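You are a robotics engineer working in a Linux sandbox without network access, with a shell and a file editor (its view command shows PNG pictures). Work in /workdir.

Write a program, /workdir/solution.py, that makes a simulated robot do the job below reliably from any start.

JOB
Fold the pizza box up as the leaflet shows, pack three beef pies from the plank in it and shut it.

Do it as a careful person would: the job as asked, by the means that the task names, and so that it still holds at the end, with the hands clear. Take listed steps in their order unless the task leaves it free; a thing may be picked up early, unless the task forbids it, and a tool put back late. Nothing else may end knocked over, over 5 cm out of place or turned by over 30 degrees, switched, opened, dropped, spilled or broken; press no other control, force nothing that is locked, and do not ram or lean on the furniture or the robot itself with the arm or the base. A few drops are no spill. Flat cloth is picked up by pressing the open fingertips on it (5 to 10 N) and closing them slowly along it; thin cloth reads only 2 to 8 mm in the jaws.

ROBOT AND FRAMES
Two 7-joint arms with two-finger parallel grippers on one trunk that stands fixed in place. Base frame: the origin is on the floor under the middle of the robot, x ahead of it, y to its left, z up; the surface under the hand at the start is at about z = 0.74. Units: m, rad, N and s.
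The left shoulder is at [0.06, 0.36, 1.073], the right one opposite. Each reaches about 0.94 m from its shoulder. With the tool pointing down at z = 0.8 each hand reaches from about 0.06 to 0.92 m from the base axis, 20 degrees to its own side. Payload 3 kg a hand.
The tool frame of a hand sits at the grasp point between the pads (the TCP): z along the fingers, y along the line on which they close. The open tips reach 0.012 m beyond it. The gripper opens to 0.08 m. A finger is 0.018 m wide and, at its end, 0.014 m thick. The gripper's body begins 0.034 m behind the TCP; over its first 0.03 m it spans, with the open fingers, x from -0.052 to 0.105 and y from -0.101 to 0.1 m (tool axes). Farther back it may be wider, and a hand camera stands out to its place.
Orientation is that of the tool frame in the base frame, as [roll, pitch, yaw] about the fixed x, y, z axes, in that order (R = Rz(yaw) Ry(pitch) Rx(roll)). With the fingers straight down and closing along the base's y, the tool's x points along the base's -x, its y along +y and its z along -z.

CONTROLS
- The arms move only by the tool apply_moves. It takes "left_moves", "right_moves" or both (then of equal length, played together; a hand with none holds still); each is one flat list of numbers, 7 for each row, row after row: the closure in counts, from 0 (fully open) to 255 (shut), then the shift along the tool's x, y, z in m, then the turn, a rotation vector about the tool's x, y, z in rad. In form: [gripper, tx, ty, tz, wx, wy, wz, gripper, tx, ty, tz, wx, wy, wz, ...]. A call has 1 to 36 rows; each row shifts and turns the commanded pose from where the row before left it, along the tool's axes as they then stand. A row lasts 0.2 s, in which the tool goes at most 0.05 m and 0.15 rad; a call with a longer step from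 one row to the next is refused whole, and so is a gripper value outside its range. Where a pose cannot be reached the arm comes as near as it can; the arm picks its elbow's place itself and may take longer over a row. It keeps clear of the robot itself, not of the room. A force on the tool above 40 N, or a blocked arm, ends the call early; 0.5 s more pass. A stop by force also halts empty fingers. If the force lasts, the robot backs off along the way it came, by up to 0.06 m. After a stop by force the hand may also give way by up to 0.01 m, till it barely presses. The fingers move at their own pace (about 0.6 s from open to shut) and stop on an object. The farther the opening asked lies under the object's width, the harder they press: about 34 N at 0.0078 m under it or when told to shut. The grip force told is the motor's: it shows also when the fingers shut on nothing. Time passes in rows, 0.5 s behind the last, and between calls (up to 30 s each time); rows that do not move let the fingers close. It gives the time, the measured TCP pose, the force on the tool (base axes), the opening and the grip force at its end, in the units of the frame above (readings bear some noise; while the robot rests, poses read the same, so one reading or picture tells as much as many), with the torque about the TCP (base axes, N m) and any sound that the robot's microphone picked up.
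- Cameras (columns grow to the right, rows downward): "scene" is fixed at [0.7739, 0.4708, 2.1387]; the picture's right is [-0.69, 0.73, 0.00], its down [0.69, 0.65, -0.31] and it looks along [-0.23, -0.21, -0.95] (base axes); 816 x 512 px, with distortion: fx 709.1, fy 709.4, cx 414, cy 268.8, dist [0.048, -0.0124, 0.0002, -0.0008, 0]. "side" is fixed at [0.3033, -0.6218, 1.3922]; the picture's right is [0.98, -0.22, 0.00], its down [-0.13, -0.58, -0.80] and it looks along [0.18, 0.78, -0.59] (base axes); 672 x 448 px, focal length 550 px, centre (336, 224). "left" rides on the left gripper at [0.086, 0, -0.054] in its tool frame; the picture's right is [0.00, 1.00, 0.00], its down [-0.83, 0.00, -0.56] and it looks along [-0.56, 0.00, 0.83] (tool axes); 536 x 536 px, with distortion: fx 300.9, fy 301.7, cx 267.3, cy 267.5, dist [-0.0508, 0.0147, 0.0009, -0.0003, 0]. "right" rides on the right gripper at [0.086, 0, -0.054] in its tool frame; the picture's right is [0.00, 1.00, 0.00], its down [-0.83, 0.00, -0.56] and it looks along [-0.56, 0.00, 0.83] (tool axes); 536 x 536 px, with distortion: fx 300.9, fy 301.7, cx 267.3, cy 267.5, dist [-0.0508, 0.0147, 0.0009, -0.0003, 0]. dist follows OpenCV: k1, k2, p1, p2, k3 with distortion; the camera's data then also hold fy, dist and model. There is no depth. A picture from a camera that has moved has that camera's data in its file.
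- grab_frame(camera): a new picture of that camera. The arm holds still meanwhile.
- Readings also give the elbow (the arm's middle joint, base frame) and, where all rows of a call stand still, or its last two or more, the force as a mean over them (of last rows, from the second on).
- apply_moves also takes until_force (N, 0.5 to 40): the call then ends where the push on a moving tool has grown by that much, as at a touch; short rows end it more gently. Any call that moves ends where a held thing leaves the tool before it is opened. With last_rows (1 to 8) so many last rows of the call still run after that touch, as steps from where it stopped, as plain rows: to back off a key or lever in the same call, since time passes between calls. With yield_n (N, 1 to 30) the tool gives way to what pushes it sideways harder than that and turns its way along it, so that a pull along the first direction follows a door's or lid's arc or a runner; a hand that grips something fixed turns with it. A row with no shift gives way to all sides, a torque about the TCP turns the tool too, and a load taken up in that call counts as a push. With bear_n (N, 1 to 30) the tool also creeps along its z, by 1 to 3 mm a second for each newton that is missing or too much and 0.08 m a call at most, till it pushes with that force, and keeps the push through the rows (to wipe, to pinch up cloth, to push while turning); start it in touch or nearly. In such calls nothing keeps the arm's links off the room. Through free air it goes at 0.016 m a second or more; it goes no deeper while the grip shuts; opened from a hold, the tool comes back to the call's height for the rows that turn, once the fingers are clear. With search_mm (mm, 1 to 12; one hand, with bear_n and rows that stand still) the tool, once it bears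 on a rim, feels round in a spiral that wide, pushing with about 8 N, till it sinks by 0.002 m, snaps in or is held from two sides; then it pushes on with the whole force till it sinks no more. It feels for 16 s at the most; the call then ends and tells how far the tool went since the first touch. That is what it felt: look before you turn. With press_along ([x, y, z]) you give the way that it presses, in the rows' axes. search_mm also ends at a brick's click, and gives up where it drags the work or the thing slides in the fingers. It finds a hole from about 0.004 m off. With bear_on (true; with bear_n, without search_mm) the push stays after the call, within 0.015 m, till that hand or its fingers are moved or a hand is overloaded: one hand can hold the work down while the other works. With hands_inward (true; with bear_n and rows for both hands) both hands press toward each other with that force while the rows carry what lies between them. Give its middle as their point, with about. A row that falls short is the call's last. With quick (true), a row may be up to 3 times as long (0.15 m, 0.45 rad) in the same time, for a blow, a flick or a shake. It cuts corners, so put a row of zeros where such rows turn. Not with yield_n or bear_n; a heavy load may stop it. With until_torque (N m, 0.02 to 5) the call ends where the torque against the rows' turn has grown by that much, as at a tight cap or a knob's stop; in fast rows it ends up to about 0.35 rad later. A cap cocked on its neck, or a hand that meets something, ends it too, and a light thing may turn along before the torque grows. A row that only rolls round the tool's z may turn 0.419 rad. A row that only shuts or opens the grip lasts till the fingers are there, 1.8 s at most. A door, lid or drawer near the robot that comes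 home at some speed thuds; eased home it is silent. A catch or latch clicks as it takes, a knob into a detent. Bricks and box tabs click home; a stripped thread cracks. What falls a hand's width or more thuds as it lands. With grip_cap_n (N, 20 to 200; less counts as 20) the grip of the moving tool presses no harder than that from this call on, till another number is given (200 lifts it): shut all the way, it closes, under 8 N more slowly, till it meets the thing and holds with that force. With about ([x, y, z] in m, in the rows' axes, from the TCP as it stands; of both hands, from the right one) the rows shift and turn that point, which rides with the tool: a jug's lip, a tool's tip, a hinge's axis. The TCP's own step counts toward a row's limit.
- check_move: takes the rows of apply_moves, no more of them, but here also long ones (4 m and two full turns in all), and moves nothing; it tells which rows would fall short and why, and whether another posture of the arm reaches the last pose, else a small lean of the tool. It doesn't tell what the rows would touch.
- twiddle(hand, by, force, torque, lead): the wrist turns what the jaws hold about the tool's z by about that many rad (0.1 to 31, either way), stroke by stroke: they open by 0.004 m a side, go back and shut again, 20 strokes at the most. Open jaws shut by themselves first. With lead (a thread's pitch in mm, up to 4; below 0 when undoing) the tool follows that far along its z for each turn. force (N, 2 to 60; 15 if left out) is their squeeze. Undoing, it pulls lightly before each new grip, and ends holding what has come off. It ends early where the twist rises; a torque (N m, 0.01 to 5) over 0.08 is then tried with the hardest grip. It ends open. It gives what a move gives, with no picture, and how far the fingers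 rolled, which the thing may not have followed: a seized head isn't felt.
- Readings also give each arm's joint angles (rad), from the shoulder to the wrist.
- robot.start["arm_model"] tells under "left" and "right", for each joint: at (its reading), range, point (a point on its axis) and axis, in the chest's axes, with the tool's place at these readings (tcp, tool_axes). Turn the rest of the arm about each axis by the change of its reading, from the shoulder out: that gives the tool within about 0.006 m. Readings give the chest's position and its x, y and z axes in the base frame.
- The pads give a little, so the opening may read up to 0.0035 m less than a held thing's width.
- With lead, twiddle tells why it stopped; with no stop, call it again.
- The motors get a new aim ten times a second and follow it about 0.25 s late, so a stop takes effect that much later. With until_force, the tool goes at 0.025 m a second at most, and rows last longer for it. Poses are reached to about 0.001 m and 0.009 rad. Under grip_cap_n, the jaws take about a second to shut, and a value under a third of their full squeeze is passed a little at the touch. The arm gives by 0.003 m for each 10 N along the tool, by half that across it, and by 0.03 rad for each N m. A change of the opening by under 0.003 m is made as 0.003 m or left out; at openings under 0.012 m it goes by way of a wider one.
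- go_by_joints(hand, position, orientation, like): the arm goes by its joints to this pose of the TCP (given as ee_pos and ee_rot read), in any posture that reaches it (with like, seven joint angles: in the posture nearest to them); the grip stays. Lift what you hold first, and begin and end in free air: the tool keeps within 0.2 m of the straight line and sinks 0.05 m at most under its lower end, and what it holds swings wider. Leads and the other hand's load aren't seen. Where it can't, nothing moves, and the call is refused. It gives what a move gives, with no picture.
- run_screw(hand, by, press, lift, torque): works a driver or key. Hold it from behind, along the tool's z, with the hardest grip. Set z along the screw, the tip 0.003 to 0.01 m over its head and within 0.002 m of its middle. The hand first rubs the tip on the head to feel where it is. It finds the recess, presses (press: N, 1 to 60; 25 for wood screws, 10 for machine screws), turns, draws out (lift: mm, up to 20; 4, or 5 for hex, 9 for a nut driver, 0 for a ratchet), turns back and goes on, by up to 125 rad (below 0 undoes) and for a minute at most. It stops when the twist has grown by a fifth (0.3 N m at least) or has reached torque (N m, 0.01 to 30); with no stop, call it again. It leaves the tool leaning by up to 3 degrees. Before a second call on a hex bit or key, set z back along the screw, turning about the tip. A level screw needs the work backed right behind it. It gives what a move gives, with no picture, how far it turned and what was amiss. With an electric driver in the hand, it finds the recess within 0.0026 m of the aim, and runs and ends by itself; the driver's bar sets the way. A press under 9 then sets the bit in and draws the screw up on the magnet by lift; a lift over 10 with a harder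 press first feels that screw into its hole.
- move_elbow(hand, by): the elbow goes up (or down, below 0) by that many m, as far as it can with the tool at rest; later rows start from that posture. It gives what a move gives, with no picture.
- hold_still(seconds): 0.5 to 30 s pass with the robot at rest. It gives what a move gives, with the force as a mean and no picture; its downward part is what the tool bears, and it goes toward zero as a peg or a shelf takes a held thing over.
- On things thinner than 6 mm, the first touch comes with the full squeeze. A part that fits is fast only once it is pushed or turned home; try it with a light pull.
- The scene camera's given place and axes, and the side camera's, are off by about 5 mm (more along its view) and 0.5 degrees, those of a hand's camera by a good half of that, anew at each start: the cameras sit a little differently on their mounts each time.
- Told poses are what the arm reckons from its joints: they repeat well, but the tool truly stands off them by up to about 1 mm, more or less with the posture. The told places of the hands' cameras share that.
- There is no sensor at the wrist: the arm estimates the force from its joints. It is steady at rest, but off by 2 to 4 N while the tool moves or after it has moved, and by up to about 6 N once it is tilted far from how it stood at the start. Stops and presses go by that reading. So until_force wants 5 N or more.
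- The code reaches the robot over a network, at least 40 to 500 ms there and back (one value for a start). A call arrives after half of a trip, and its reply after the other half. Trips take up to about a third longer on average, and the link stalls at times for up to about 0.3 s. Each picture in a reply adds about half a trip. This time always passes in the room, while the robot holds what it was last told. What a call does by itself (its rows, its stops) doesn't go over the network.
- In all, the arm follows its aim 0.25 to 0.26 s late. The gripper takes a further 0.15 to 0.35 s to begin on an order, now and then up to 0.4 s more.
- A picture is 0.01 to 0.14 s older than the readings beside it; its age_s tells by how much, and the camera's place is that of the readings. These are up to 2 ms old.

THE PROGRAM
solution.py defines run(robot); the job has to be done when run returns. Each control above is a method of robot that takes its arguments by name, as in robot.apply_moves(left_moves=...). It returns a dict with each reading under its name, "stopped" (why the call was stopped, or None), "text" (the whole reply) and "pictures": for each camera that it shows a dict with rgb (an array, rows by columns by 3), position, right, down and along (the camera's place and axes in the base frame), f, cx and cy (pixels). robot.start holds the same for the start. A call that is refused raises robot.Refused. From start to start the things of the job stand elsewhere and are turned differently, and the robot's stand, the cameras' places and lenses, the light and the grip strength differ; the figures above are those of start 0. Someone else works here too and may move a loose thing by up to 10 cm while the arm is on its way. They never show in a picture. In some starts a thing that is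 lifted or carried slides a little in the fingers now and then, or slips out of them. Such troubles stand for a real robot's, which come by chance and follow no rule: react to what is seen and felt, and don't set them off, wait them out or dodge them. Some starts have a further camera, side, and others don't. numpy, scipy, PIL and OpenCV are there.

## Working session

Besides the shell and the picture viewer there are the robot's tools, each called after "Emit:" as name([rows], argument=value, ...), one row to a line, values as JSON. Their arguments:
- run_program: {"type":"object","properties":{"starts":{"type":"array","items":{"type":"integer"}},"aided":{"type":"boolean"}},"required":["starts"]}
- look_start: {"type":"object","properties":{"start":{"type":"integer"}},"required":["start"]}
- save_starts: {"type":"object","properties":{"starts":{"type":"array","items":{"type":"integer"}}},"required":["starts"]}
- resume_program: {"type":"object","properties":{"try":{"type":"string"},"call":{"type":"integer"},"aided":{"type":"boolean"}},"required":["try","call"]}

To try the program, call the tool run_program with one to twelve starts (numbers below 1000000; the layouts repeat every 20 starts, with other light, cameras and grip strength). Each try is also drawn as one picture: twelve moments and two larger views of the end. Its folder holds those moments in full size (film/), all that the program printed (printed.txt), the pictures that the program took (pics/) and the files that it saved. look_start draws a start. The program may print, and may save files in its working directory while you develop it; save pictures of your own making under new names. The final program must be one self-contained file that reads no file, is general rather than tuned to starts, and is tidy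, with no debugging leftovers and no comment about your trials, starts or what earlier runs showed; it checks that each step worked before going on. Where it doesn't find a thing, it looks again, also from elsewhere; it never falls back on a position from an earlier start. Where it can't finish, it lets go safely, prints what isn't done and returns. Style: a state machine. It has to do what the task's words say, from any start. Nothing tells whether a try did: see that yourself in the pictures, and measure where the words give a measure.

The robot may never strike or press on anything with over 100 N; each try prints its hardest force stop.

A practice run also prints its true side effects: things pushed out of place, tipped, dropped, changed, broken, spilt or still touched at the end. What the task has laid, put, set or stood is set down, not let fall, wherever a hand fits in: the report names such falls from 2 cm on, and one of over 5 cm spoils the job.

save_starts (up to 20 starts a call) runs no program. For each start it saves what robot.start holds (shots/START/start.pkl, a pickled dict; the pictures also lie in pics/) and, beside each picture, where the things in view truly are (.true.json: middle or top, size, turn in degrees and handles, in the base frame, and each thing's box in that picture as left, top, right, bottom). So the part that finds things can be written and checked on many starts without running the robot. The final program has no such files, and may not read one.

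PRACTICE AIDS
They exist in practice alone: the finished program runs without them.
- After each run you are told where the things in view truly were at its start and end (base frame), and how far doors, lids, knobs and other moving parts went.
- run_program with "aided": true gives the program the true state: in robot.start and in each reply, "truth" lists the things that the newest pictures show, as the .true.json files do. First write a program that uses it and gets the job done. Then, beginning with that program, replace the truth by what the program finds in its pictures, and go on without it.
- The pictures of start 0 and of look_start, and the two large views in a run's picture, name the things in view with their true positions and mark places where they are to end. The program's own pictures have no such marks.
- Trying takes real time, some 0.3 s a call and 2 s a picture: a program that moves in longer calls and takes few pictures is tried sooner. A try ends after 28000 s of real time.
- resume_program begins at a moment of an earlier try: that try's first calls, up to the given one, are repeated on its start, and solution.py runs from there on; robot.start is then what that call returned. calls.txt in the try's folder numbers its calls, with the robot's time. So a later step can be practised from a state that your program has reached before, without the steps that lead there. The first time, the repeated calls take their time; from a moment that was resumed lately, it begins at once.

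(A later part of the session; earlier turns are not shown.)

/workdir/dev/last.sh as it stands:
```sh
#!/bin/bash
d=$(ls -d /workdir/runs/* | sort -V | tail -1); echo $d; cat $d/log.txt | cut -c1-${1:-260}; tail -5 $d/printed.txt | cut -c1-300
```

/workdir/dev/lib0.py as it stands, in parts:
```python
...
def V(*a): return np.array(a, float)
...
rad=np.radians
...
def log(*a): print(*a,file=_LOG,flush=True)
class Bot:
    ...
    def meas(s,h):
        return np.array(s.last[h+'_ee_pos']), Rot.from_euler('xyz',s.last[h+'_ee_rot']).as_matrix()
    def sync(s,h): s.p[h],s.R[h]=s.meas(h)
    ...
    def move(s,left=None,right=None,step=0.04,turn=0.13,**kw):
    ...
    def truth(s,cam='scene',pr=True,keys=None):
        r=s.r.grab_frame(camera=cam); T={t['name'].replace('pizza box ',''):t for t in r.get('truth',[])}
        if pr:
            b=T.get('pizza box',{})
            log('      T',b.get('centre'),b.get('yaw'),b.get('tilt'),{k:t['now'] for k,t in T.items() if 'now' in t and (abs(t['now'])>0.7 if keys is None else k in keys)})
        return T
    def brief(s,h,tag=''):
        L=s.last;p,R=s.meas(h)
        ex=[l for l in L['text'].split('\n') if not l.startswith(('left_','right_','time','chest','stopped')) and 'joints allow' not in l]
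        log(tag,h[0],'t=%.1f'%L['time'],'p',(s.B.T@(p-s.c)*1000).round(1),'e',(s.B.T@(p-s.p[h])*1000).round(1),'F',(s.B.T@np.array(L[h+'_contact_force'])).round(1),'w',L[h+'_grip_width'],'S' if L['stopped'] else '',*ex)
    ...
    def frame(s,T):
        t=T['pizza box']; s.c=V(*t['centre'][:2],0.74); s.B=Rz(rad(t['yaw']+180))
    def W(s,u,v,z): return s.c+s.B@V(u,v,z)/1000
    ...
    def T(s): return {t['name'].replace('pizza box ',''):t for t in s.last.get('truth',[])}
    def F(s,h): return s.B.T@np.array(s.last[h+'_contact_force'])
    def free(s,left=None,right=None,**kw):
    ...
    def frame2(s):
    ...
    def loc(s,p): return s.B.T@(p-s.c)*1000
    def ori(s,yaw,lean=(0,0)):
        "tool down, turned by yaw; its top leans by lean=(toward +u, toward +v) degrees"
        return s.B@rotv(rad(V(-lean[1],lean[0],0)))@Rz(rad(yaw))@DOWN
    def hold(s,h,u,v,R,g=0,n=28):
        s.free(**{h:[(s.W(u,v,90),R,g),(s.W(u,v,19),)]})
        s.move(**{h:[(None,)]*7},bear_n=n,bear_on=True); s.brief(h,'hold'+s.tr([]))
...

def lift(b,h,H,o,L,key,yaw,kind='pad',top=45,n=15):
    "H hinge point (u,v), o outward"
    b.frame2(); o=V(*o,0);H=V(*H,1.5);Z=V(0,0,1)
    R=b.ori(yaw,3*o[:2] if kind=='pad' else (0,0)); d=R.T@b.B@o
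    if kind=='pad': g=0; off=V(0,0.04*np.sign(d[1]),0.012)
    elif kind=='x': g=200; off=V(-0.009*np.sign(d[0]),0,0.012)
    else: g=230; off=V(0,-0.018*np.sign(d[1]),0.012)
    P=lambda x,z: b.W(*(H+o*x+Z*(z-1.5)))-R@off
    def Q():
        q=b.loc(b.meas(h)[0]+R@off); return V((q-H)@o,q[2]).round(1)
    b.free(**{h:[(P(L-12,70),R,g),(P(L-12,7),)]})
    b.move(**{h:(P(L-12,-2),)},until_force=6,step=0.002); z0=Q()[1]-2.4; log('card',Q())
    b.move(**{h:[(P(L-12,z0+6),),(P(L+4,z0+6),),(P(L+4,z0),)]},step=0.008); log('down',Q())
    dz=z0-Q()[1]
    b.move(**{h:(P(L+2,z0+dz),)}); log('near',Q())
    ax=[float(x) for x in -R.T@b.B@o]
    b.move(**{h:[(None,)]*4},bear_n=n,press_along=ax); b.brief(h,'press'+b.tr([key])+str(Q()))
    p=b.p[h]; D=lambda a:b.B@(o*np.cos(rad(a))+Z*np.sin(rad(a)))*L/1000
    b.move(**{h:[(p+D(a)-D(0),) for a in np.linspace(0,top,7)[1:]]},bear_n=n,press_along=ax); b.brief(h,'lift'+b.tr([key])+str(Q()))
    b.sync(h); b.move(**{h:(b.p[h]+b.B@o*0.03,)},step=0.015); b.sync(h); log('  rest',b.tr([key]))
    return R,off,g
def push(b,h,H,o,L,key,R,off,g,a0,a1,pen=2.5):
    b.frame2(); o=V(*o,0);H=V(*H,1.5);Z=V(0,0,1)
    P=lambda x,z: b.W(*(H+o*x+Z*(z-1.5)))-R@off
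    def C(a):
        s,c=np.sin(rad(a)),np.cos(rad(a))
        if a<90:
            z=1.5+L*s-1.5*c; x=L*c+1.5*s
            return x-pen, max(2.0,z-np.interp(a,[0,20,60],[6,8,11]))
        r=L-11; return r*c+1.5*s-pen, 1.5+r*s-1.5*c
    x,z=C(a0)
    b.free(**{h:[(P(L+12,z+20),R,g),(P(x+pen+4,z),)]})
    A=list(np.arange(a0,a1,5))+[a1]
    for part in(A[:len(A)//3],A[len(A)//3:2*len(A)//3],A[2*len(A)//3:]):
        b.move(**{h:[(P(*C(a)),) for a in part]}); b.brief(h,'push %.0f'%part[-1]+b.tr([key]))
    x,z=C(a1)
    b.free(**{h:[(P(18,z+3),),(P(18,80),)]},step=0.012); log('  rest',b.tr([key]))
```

```bash
/workdir/dev/last.sh
```

```text
/workdir/runs/012_start13
      T [0.462, -0.012, 0.741] -177.0 0 {}
hold([0.462, -0.012, 0.741], -177.0, 0){} r t=6.5 p [  0.  -70.1  15.3] e [ 0.  -0.1 -3.7] F [-6.9 -5.2 26.7] w 0.0799 
card [34.5  3.1]
down [51.9  0.8]
near [50.1  0.5]
press([0.461, -0.011, 0.741], -176.0, 0){'left side': 1.4}[43.4  1.4] l t=14.0 p [95.5 63.4 15.5] e [-6.1  3.4  0.8] F [12.4  2.  -0.3] w 0.0802 
lift([0.461, -0.011, 0.741], -176.0, 0){'left side': 3.6}[16.  33.4] l t=15.7 p [68.2 60.5 47.5] e [-19.6   0.5  -0.8] F [-2.1 -1.6  0. ] w 0.0799 
  rest ([0.461, -0.011, 0.741], -176.0, 0){'left side': 3.6}
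card [35.4  3.4]
down [50.7  0.8]
near [48.3  1.5]
press([0.465, -0.011, 0.741], -177.0, 0){'right side': 0.1}[43.6  0.7] l t=23.7 p [-95.8  61.3  14.8] e [ 5.9  1.3 -0.5] F [-10.2   1.3   1.1] w 0.0799 
lift([0.466, -0.011, 0.741], -177.0, 0){'right side': 0.1}[18.9 34.4] l t=25.5 p [-71.1  60.5  48.5] e [16.7  0.5 -0.4] F [-2.1 -1.6  0.3] w 0.0799 
  rest ([0.466, -0.011, 0.741], -177.0, 0){'right side': 0.1}
      T [0.466, -0.011, 0.741] -177.0 0 {'left side': 3.6}
      T [0.466, -0.011, 0.741] -177.0 0 {'left side': 3.6}
```

```bash
cd /workdir/dev; python3 - <<'E'
s=open('lib0.py').read()
i=s.index("def lift(");j=s.index("def push(")
s=s[:i]+'''def lift(b,h,H,o,L,key,yaw,kind='pad',top=45,n=15,gap=0.6,tilt=0,z0=None):
    "H hinge point (u,v), o outward"
    b.frame2(); o=V(*o,0);H=V(*H,1.5);Z=V(0,0,1)
    R=b.ori(yaw,tilt*o[:2]); d=R.T@b.B@o
    if kind=='pad': g=0; off=V(0,0.04*np.sign(d[1]),0.012)
    elif kind=='x': g=200; off=V(-0.009*np.sign(d[0]),0,0.012)
    else: g=230; off=V(0,-0.018*np.sign(d[1]),0.012)
    P=lambda x,z: b.W(*(H+o*x+Z*(z-1.5)))-R@off
    def Q():
        q=b.loc(b.meas(h)[0]+R@off); return V((q-H)@o,q[2]).round(1)
    if z0 is None:
        b.free(**{h:[(P(L-22,70),R,g),(P(L-22,7),)]})
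        b.move(**{h:(P(L-22,-2),)},until_force=6,step=0.002); z0=Q()[1]-3; log('card',Q())
        b.move(**{h:[(P(L-22,z0+7),),(P(L+3,z0+7),)]},step=0.012)
    b.move(**{h:[(P(L+3,z0+6),R,g),(P(L+3,z0+gap),)]},step=0.01); q1=Q()
    ax=[float(x) for x in -R.T@b.B@o]
    b.move(**{h:[(None,)]*4},bear_n=n,press_along=ax); q2=Q(); f=b.F(h); a=b.T()[key]['now']
    p=b.p[h]; D=lambda a:b.B@(o*np.cos(rad(a))+Z*np.sin(rad(a)))*L/1000
    b.move(**{h:[(p+D(a)-D(0),) for a in np.linspace(0,top,int(top/7)+1)[1:]]},bear_n=n,press_along=ax); q3=Q(); f3=b.F(h); a3=b.T()[key]['now']
    b.sync(h); b.move(**{h:(b.p[h]+b.B@o*0.03,)},step=0.015); b.sync(h)
    log(key,kind,'tilt',tilt,'gap',gap,'n',n,q1,q2,f.round(0),a,'->',q3,f3.round(0),a3,'rest',b.T()[key]['now'])
    b.z0=z0
    return R,off,g
'''+s[j:]
open('lib0.py','w').write(s)
E
cat > e6.py <<'E'
def run(robot):
    b=Bot(robot); b.frame(b.truth()); W=b.W
    b.free(right=(W(0,-70,100),b.ori(90),0),left=(W(0,250,200),b.ori(-90),0))
    b.hold('right',0,-70,b.ori(90))
    for s,key in((1,'left side'),(-1,'right side')):
        z0=None
        for gap,n,tilt in((0.5,15,0),(1.0,15,0),(1.6,15,0),(0.5,10,0),(1.0,15,-3)):
            lift(b,'left',(s*91.5,60),(s,0),47.5,key,-90,'back',top=21,gap=gap,n=n,tilt=tilt,z0=z0); z0=b.z0
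        r=lift(b,'left',(s*91.5,60),(s,0),47.5,key,-90,'back',z0=z0)
        a0=b.T()[key]['now']
        if a0<5: continue
        push(b,'left',(s*91.5,60),(s,0),47.5,key,*r,a0,115); b.brief('right')
    b.free(left=(W(0,130,110),)); b.truth('left'); b.truth('side')
E
cat lib0.py e6.py > ../solution.py
```

```text
(no output)
```

Emit:
run_program(starts=[13], aided=true)

```text
start 13: the program ran to its end; ended at 94 s after 71 calls; force stops 0; side effects: pz box is still touched; pz box right side is still touched; picture: runs/013_start13/film.png
truly, at the start (base frame, m): pizza box middle [0.462, -0.012, 0.741], turned -177.0 degrees; beef pie middle [0.536, 0.318, 0.766], turned -100.0 degrees; pizza box inside top [0.462, -0.014, 0.743], turned -177.0 degrees; beef pie middle [0.344, 0.354, 0.766], turned -20.0 degrees; beef pie middle [0.438, 0.324, 0.766], turned -60.0 degrees; plank middle [0.439, 0.33, 0.746], turned 80.0 degrees; pizza box right side middle [0.347, -0.018, 0.741], turned to 0.0 degrees (shut 90.0, open 0.0); pizza box back wall middle [0.468, -0.133, 0.741], turned to -0.0 degrees (shut 90.0, open 0.0); pizza box right back ear middle [0.353, -0.138, 0.741], turned to 0.0 degrees (shut 90.0, open 0.0); pizza box front wall middle [0.456, 0.108, 0.741], turned to -0.0 degrees (shut 90.0, open 0.0); pizza box right front ear middle [0.341, 0.104, 0.741], turned to -0.0 degrees (shut 90.0, open 0.0); pizza box left side middle [0.578, -0.007, 0.741], turned to 0.0 degrees (shut 90.0, open 0.0); pizza box wall top middle [0.455, 0.136, 0.741], turned to -0.0 degrees (shut 90.0, open 0.0); pizza box left back ear middle [0.584, -0.127, 0.741], turned to 0.0 degrees (shut 90.0, open 0.0); pizza box inner wall middle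 [0.453, 0.162, 0.741], turned to 0.0 degrees (shut 90.0, open 0.0); pizza box lid middle [0.474, -0.248, 0.741], turned to 0.0 degrees (shut 90.0, open 0.0)
truly, at the end (base frame, m): pizza box middle [0.468, -0.01, 0.741], turned -178.0 degrees; beef pie middle [0.536, 0.318, 0.766], turned -100.0 degrees; pizza box inside top [0.469, -0.011, 0.743], turned -178.0 degrees; beef pie middle [0.344, 0.354, 0.766], turned -20.0 degrees; beef pie middle [0.438, 0.324, 0.766], turned -60.0 degrees; pizza box back wall middle [0.473, -0.13, 0.742], turned to 0.3 degrees (shut 90.0, open 0.0); pizza box right back ear middle [0.383, -0.133, 0.765], turned to 0.4 degrees (shut 90.0, open 0.0); pizza box front wall middle [0.464, 0.111, 0.742], turned to -0.0 degrees (shut 90.0, open 0.0); pizza box wall top middle [0.463, 0.138, 0.742], turned to -0.0 degrees (shut 90.0, open 0.0); pizza box right side middle [0.379, -0.013, 0.766], turned to 94.5 degrees (shut 90.0, open 0.0); pizza box left back ear middle [0.578, -0.126, 0.761], turned to 0.1 degrees (shut 90.0, open 0.0); pizza box inner wall middle [0.462, 0.165, 0.742], turned to -0.0 degrees (shut 90.0, open 0.0); pizza box right front ear middle [0.375, 0.11, 0.765], turned to 0.0 degrees (shut 90.0, open 0.0); pizza box left side middle [0.574, -0.006, 0.761], turned to 55.3 degrees (shut 90.0, open 0.0); pizza box left front ear middle [0.569, 0.116, 0.761], turned to -0.0 degrees (shut 90.0, open 0.0); pizza box lid middle [0.477, -0.246, 0.742], turned to -0.3 degrees (shut 90.0, open 0.0)
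truly, parts that move: pizza box right side turns from 90 (shut) to 0 (open) degrees: 0 at the start, 0 to 115.1 on the way, 94.5 at the end; pizza box back wall turns from 90 (shut) to 0 (open) degrees: -0 at the start, -0 to 0.3 on the way, 0.3 at the end; pizza box right back ear turns from 90 (shut) to 0 (open) degrees: 0 at the start, 0 to 0.5 on the way, 0.4 at the end; pizza box front wall turns from 90 (shut) to 0 (open) degrees: -0 at the start, -0 to -0 on the way, -0 at the end; pizza box right front ear turns from 90 (shut) to 0 (open) degrees: -0 at the start, -0 to -0 on the way, 0 at the end; pizza box left side turns from 90 (shut) to 0 (open) degrees: 0 at the start, 0 to 112.7 on the way, 55.3 at the end; pizza box wall top turns from 90 (shut) to 0 (open) degrees: -0 at the start, -0 to -0 on the way, -0 at the end; pizza box left back ear turns from 90 (shut) to 0 (open) degrees: 0 at the start, 0 to 0.2 on the way, 0.1 at the end
```

```bash
/workdir/dev/last.sh
```

```text
/workdir/runs/013_start13
      T [0.462, -0.012, 0.741] -177.0 0 {}
hold([0.462, -0.012, 0.741], -177.0, 0){} r t=6.5 p [  0.  -70.1  15.3] e [ 0.  -0.1 -3.7] F [-6.9 -5.2 26.7] w 0.0799 
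card [24.4  3.1]
left side back tilt 0 gap 0.5 n 15 [50.1  0.9] [43.4  1.8] [11.  1. -0.] 1.8 -> [38.7 17.7] [11.  6. -2.] 21.6 rest 4.3
left side back tilt 0 gap 1.0 n 15 [50.6  0.4] [41.8  3.5] [11. -1. -1.] 7.4 -> [36.7 19.5] [ 8.  2. -2.] 28.1 rest 8.8
left side back tilt 0 gap 1.6 n 15 [50.   1.2] [42.   4.1] [11. -1. -0.] 11.9 -> [36.3 20.2] [10.  0. -0.] 33.1 rest 11.8
left side back tilt 0 gap 0.5 n 10 [50.6  0.5] [43.3  3.2] [ 8. -1.  0.] 14.2 -> [38.  17.9] [ 5. -1. -2.] 34.1 rest 13.0
left side back tilt -3 gap 1.0 n 15 [50.5  1. ] [42.2  3.4] [11. -2.  2.] 17.1 -> [34.9 18.9] [ 6. -3.  1.] 38.5 rest 15.1
left side back tilt 0 gap 0.6 n 15 [50.5  0.4] [41.2  4. ] [11. -3.  3.] 19.3 -> [19.2 33.3] [ 1. -2. -3.] 66.1 rest 30.3
push 55([0.46, -0.009, 0.741], -175.0, 0){'left side': 53.8} l t=43.0 p [137.4  60.5  42.5] e [2.1 0.5 1.4] F [ 2.9 -1.6  0.9] w 0.0072 
push 85([0.46, -0.009, 0.741], -175.0, 0){'left side': 84.2} l t=44.8 p [114.6  60.4  51.9] e [2.2 0.4 2.2] F [ 1.8 -1.2  2.4] w 0.0072 
push 115([0.46, -0.009, 0.741], -175.0, 0){'left side': 112.7} l t=46.6 p [95.1 60.7 49.9] e [2.2 0.7 2.7] F [ 1.8 -1.6  2.9] w 0.0074 
  rest ([0.46, -0.009, 0.741], -175.0, 0){'left side': 55.5}
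 r t=48.5 p [  0.2 -70.1  15. ] e [ 0.6  3.1 -4. ] F [-3.6 -0.7 27.4] w 0.0799 
card [26.2  3.4]
right side back tilt 0 gap 0.5 n 15 [49.7  0.8] [44.5  1. ] [-9.  1.  4.] 0.0 -> [38.9 15.1] [-8. -1. -5.] 16.5 rest 1.0
right side back tilt 0 gap 1.0 n 15 [51.5  1.1] [47.6  0.5] [-13.  -1.   2.] 0.2 -> [44.2 15.1] [-10.  -2.  -4.] 17.9 rest 2.2
right side back tilt 0 gap 1.6 n 15 [50.4  1.8] [47.   1.4] [-13.  -1.   1.] 1.6 -> [43.5 15.9] [-11.  -1.  -3.] 19.3 rest 3.3
right side back tilt 0 gap 0.5 n 10 [49.9  1.5] [48.   0.8] [-9. -4.  1.] 2.1 -> [45.2 15.4] [-7. -4. -5.] 20.0 rest 4.1
right side back tilt -3 gap 1.0 n 15 [50.7  1.8] [46.6  0.6] [-11.   0.  -0.] 4.0 -> [41.6 15.8] [-11.   0.  -4.] 23.2 rest 5.8
right side back tilt 0 gap 0.6 n 15 [51.6  0.4] [46.3  0.6] [-11.  -5.   1.] 5.5 -> [31.9 32.8] [-6. -3. -4.] 48.8 rest 20.1
push 45([0.469, -0.01, 0.741], -178.0, 0){'right side': 42.5} l t=85.9 p [-144.9   59.6   36.2] e [-3.3 -0.4 -0. ] F [-9.5 -3.1 -0.5] w 0.0067 
push 80([0.469, -0.01, 0.741], -178.0, 0){'right side': 80.7} l t=87.9 p [-118.1   59.3   51. ] e [-1.5 -0.7  2. ] F [-6.7 -1.9  4.2] w 0.0072 
push 115([0.469, -0.01, 0.741], -178.0, 0){'right side': 115.1} l t=89.8 p [-94.8  59.4  48.5] e [-1.9 -0.6  1.3] F [-6.4 -3.   1.9] w 0.0072 
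  rest ([0.469, -0.01, 0.741], -178.0, 0){'right side': 94.7}
 r t=92.0 p [ -0.5 -69.4  15. ] e [ 5.   2.7 -4. ] F [ 1.7 -0.2 28.6] w 0.0797 
      T [0.468, -0.01, 0.741] -178.0 0 {'right side': 94.5, 'left side': 55.3}
      T [0.468, -0.01, 0.741] -178.0 0 {'right side': 94.5, 'left side': 55.3}
```

```bash
cd /workdir; ls; ls dev runs; cat dev/lib0.py; cat dev/e6.py; cat dev/last.sh
```

```text
dev
pics
runs
shots
solution.py
start0
summ.py
dev:
cam.py
e1.py
e2.py
e3.py
e4.py
e5.py
e6.py
geo.py
last.sh
lib0.py
mont.py

runs:
002_start0
003_start4
004_start13
005_start13
006_start13
007_start13
008_start13
009_start13
010_start13
011_start13
012_start13
013_start13
import numpy as np, cv2, time
from scipy.spatial.transform import Rotation as Rot, Slerp
np.set_printoptions(precision=4, suppress=True, linewidth=160)
def V(*a): return np.array(a, float)
def unit(v): v=np.asarray(v,float); return v/np.linalg.norm(v)
def rotv(v): return Rot.from_rotvec(np.asarray(v,float)).as_matrix()
def Rz(a): return rotv([0,0,a])
def Ry(a): return rotv([0,a,0])
def Rx(a): return rotv([a,0,0])
DOWN=np.diag([-1.,1,-1])
rad=np.radians
_LOG=open('log.txt','w')
def log(*a): print(*a,file=_LOG,flush=True)
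class Bot:
    def __init__(s, robot):
        s.r=robot; s.last=robot.start
        s.p={};s.R={};s.g={}
        for h in('left','right'):
            s.sync(h); s.g[h]=float(np.clip(round(255*(1-s.last[h+'_grip_width']/0.08)),0,255))
    def meas(s,h):
        return np.array(s.last[h+'_ee_pos']), Rot.from_euler('xyz',s.last[h+'_ee_rot']).as_matrix()
    def sync(s,h): s.p[h],s.R[h]=s.meas(h)
    def rows(s,h,way,n_list):
        p,R,g=s.p[h],s.R[h],s.g[h]; out=[]
        for (p1,R1,g1),n in zip(way,n_list):
            rv=Rot.from_matrix(R.T@R1).as_rotvec(); p0,R0=p,R
            for i in range(1,n+1):
                pn=p0+(p1-p0)*i/n; Rn=R0@rotv(rv*i/n)
                out.append(([g1,*(R.T@(pn-p)),*(rv/n)],pn,Rn)); p,R=pn,Rn
        return out
    def move(s,left=None,right=None,step=0.04,turn=0.13,**kw):
        ways={h:w for h,w in(('left',left),('right',right)) if w is not None}
        for h in ways:
            if isinstance(ways[h],tuple): ways[h]=[ways[h]]
            p,R,g=s.p[h],s.R[h],s.g[h]; full=[]
            for w in ways[h]:
                p=p if w[0] is None else np.asarray(w[0],float)
                R=R if len(w)<2 or w[1] is None else w[1]
                g=g if len(w)<3 or w[2] is None else w[2]
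                full.append((p,R,g))
            ways[h]=full
        m=max(len(w) for w in ways.values()); ns=[1]*m
        for h,w in ways.items():
            while len(w)<m: w.append(w[-1])
            p,R=s.p[h],s.R[h]
            for i,(p1,R1,_) in enumerate(w):
                ns[i]=max(ns[i],int(np.ceil(np.linalg.norm(p1-p)/step-1e-6)),int(np.ceil(Rot.from_matrix(R.T@R1).magnitude()/turn-1e-6)))
                p,R=p1,R1
        rows={h:s.rows(h,w,ns) for h,w in ways.items()}
        N=sum(ns)
        for a in range(0,N,36):
            args={h+'_moves':[float(x) for r in rows[h][a:a+36] for x in r[0]] for h in rows}
            s.last=s.r.apply_moves(**args,**kw)
            for h in rows:
                r=rows[h][min(a+36,N)-1]; s.g[h]=r[0][0]; s.p[h],s.R[h]=r[1],r[2]
            if s.last['stopped']:
                if 'as much as was asked' not in s.last['stopped']: log('STOP',s.last['stopped'])
                for h in rows: s.sync(h)
                return False
        return True
    def show(s,tag=''):
        L=s.last
        log(tag,'t=%.1f'%L['time'])
        for h in('left','right'):
            p,R=s.meas(h)
            log('   ',h,'p',p,'err',(p-s.p[h])*1000,'rerr %.3f'%Rot.from_matrix(R.T@s.R[h]).magnitude(),'F',np.array(L[h+'_contact_force']),'w',L[h+'_grip_width'],'q',np.array(L[h+'_joint angles']))
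    def pic(s,c):
        return s.r.grab_frame(camera=c)['pictures'][c]
    def truth(s,cam='scene',pr=True,keys=None):
        r=s.r.grab_frame(camera=cam); T={t['name'].replace('pizza box ',''):t for t in r.get('truth',[])}
        if pr:
            b=T.get('pizza box',{})
            log('      T',b.get('centre'),b.get('yaw'),b.get('tilt'),{k:t['now'] for k,t in T.items() if 'now' in t and (abs(t['now'])>0.7 if keys is None else k in keys)})
        return T
    def brief(s,h,tag=''):
        L=s.last;p,R=s.meas(h)
        ex=[l for l in L['text'].split('\n') if not l.startswith(('left_','right_','time','chest','stopped')) and 'joints allow' not in l]
        log(tag,h[0],'t=%.1f'%L['time'],'p',(s.B.T@(p-s.c)*1000).round(1),'e',(s.B.T@(p-s.p[h])*1000).round(1),'F',(s.B.T@np.array(L[h+'_contact_force'])).round(1),'w',L[h+'_grip_width'],'S' if L['stopped'] else '',*ex)
    c=np.zeros(3);B=np.eye(3)
    def frame(s,T):
        t=T['pizza box']; s.c=V(*t['centre'][:2],0.74); s.B=Rz(rad(t['yaw']+180))
    def W(s,u,v,z): return s.c+s.B@V(u,v,z)/1000
    def tr(s,keys=None):
        T={t['name'].replace('pizza box ',''):t for t in s.last.get('truth',[])}
        b=T.get('pizza box',{})
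        return str((b.get('centre'),b.get('yaw'),b.get('tilt')))+str({k:t['now'] for k,t in T.items() if 'now' in t and (abs(t['now'])>0.7 if keys is None else k in keys)})
    def T(s): return {t['name'].replace('pizza box ',''):t for t in s.last.get('truth',[])}
    def F(s,h): return s.B.T@np.array(s.last[h+'_contact_force'])
    def free(s,left=None,right=None,**kw):
        ok=s.move(left=left,right=right,**kw)
        for h,w in(('left',left),('right',right)):
            if w is None: continue
            p,R=s.meas(h); e=np.linalg.norm(p-s.p[h]); er=Rot.from_matrix(R.T@s.R[h]).magnitude()
            if e>0.0015 or er>0.015:
                if e>0.008: log('   resync',h,(s.B.T@(p-s.p[h])*1000).round(1),round(er,3),[l for l in s.last['text'].split('\n') if not l.startswith(('left_','right_','time','chest')) and 'joints allow' not in l])
                s.sync(h)
        return ok
    def frame2(s):
        T=s.T(); t=T['pizza box']; c=V(*t['centre'][:2],0.74); th=rad(t['yaw']+180)
        ref={'left side':(91.5,0),'right side':(-91.5,0),'back wall':(0,-96.5),'front wall':(0,96.5)}
        A=[(0,0)];P=[c[:2]]
        for k,q in ref.items():
            if k in T: A.append(q);P.append(T[k]['pivot'][:2])
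        if abs(T.get('back wall',{}).get('now',9))<1:
            for k,q in{'lid':(0,-144.8),'left lid wing':(87.1,-236.3),'right lid wing':(-87.1,-236.3),'lid flap':(0,-328)}.items():
                if k in T and abs(T.get('lid',{}).get('now',9))<1: A.append(q);P.append(T[k]['pivot'][:2])
        A=np.array(A)/1000;P=np.array(P)
        if len(A)>2:
            a=A-A.mean(0);p=P-P.mean(0); th=np.arctan2((a[:,0]*p[:,1]-a[:,1]*p[:,0]).sum(),(a*p).sum())
        s.B=Rz(th); s.c=V(*(P.mean(0)-s.B[:2,:2]@A.mean(0)),0.74)
    def loc(s,p): return s.B.T@(p-s.c)*1000
    def ori(s,yaw,lean=(0,0)):
        "tool down, turned by yaw; its top leans by lean=(toward +u, toward +v) degrees"
        return s.B@rotv(rad(V(-lean[1],lean[0],0)))@Rz(rad(yaw))@DOWN
    def hold(s,h,u,v,R,g=0,n=28):
        s.free(**{h:[(s.W(u,v,90),R,g),(s.W(u,v,19),)]})
        s.move(**{h:[(None,)]*7},bear_n=n,bear_on=True); s.brief(h,'hold'+s.tr([]))
    def unhold(s,h,z=90):
        s.sync(h); s.move(**{h:(s.p[h]+V(0,0,0.015),)},step=0.008); s.sync(h)
        p=s.p[h].copy(); p[2]=0.74+z/1000; s.free(**{h:(p,)})

def lift(b,h,H,o,L,key,yaw,kind='pad',top=45,n=15,gap=0.6,tilt=0,z0=None):
    "H hinge point (u,v), o outward"
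    b.frame2(); o=V(*o,0);H=V(*H,1.5);Z=V(0,0,1)
    R=b.ori(yaw,tilt*o[:2]); d=R.T@b.B@o
    if kind=='pad': g=0; off=V(0,0.04*np.sign(d[1]),0.012)
    elif kind=='x': g=200; off=V(-0.009*np.sign(d[0]),0,0.012)
    else: g=230; off=V(0,-0.018*np.sign(d[1]),0.012)
    P=lambda x,z: b.W(*(H+o*x+Z*(z-1.5)))-R@off
    def Q():
        q=b.loc(b.meas(h)[0]+R@off); return V((q-H)@o,q[2]).round(1)
    if z0 is None:
        b.free(**{h:[(P(L-22,70),R,g),(P(L-22,7),)]})
        b.move(**{h:(P(L-22,-2),)},until_force=6,step=0.002); z0=Q()[1]-3; log('card',Q())
        b.move(**{h:[(P(L-22,z0+7),),(P(L+3,z0+7),)]},step=0.012)
    b.move(**{h:[(P(L+3,z0+6),R,g),(P(L+3,z0+gap),)]},step=0.01); q1=Q()
    ax=[float(x) for x in -R.T@b.B@o]
    b.move(**{h:[(None,)]*4},bear_n=n,press_along=ax); q2=Q(); f=b.F(h); a=b.T()[key]['now']
    p=b.p[h]; D=lambda a:b.B@(o*np.cos(rad(a))+Z*np.sin(rad(a)))*L/1000
    b.move(**{h:[(p+D(a)-D(0),) for a in np.linspace(0,top,int(top/7)+1)[1:]]},bear_n=n,press_along=ax); q3=Q(); f3=b.F(h); a3=b.T()[key]['now']
    b.sync(h); b.move(**{h:(b.p[h]+b.B@o*0.03,)},step=0.015); b.sync(h)
    log(key,kind,'tilt',tilt,'gap',gap,'n',n,q1,q2,f.round(0),a,'->',q3,f3.round(0),a3,'rest',b.T()[key]['now'])
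    b.z0=z0
    return R,off,g
def push(b,h,H,o,L,key,R,off,g,a0,a1,pen=2.5):
    b.frame2(); o=V(*o,0);H=V(*H,1.5);Z=V(0,0,1)
    P=lambda x,z: b.W(*(H+o*x+Z*(z-1.5)))-R@off
    def C(a):
        s,c=np.sin(rad(a)),np.cos(rad(a))
        if a<90:
            z=1.5+L*s-1.5*c; x=L*c+1.5*s
            return x-pen, max(2.0,z-np.interp(a,[0,20,60],[6,8,11]))
        r=L-11; return r*c+1.5*s-pen, 1.5+r*s-1.5*c
    x,z=C(a0)
    b.free(**{h:[(P(L+12,z+20),R,g),(P(x+pen+4,z),)]})
    A=list(np.arange(a0,a1,5))+[a1]
    for part in(A[:len(A)//3],A[len(A)//3:2*len(A)//3],A[2*len(A)//3:]):
        b.move(**{h:[(P(*C(a)),) for a in part]}); b.brief(h,'push %.0f'%part[-1]+b.tr([key]))
    x,z=C(a1)
    b.free(**{h:[(P(18,z+3),),(P(18,80),)]},step=0.012); log('  rest',b.tr([key]))
def run(robot):
    b=Bot(robot); b.frame(b.truth()); W=b.W
    b.free(right=(W(0,-70,100),b.ori(90),0),left=(W(0,250,200),b.ori(-90),0))
    b.hold('right',0,-70,b.ori(90))
    for s,key in((1,'left side'),(-1,'right side')):
        z0=None
        for gap,n,tilt in((0.5,15,0),(1.0,15,0),(1.6,15,0),(0.5,10,0),(1.0,15,-3)):
            lift(b,'left',(s*91.5,60),(s,0),47.5,key,-90,'back',top=21,gap=gap,n=n,tilt=tilt,z0=z0); z0=b.z0
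        r=lift(b,'left',(s*91.5,60),(s,0),47.5,key,-90,'back',z0=z0)
        a0=b.T()[key]['now']
        if a0<5: continue
        push(b,'left',(s*91.5,60),(s,0),47.5,key,*r,a0,115); b.brief('right')
    b.free(left=(W(0,130,110),)); b.truth('left'); b.truth('side')
#!/bin/bash
d=$(ls -d /workdir/runs/* | sort -V | tail -1); echo $d; cat $d/log.txt | cut -c1-${1:-260}; tail -5 $d/printed.txt | cut -c1-300
```

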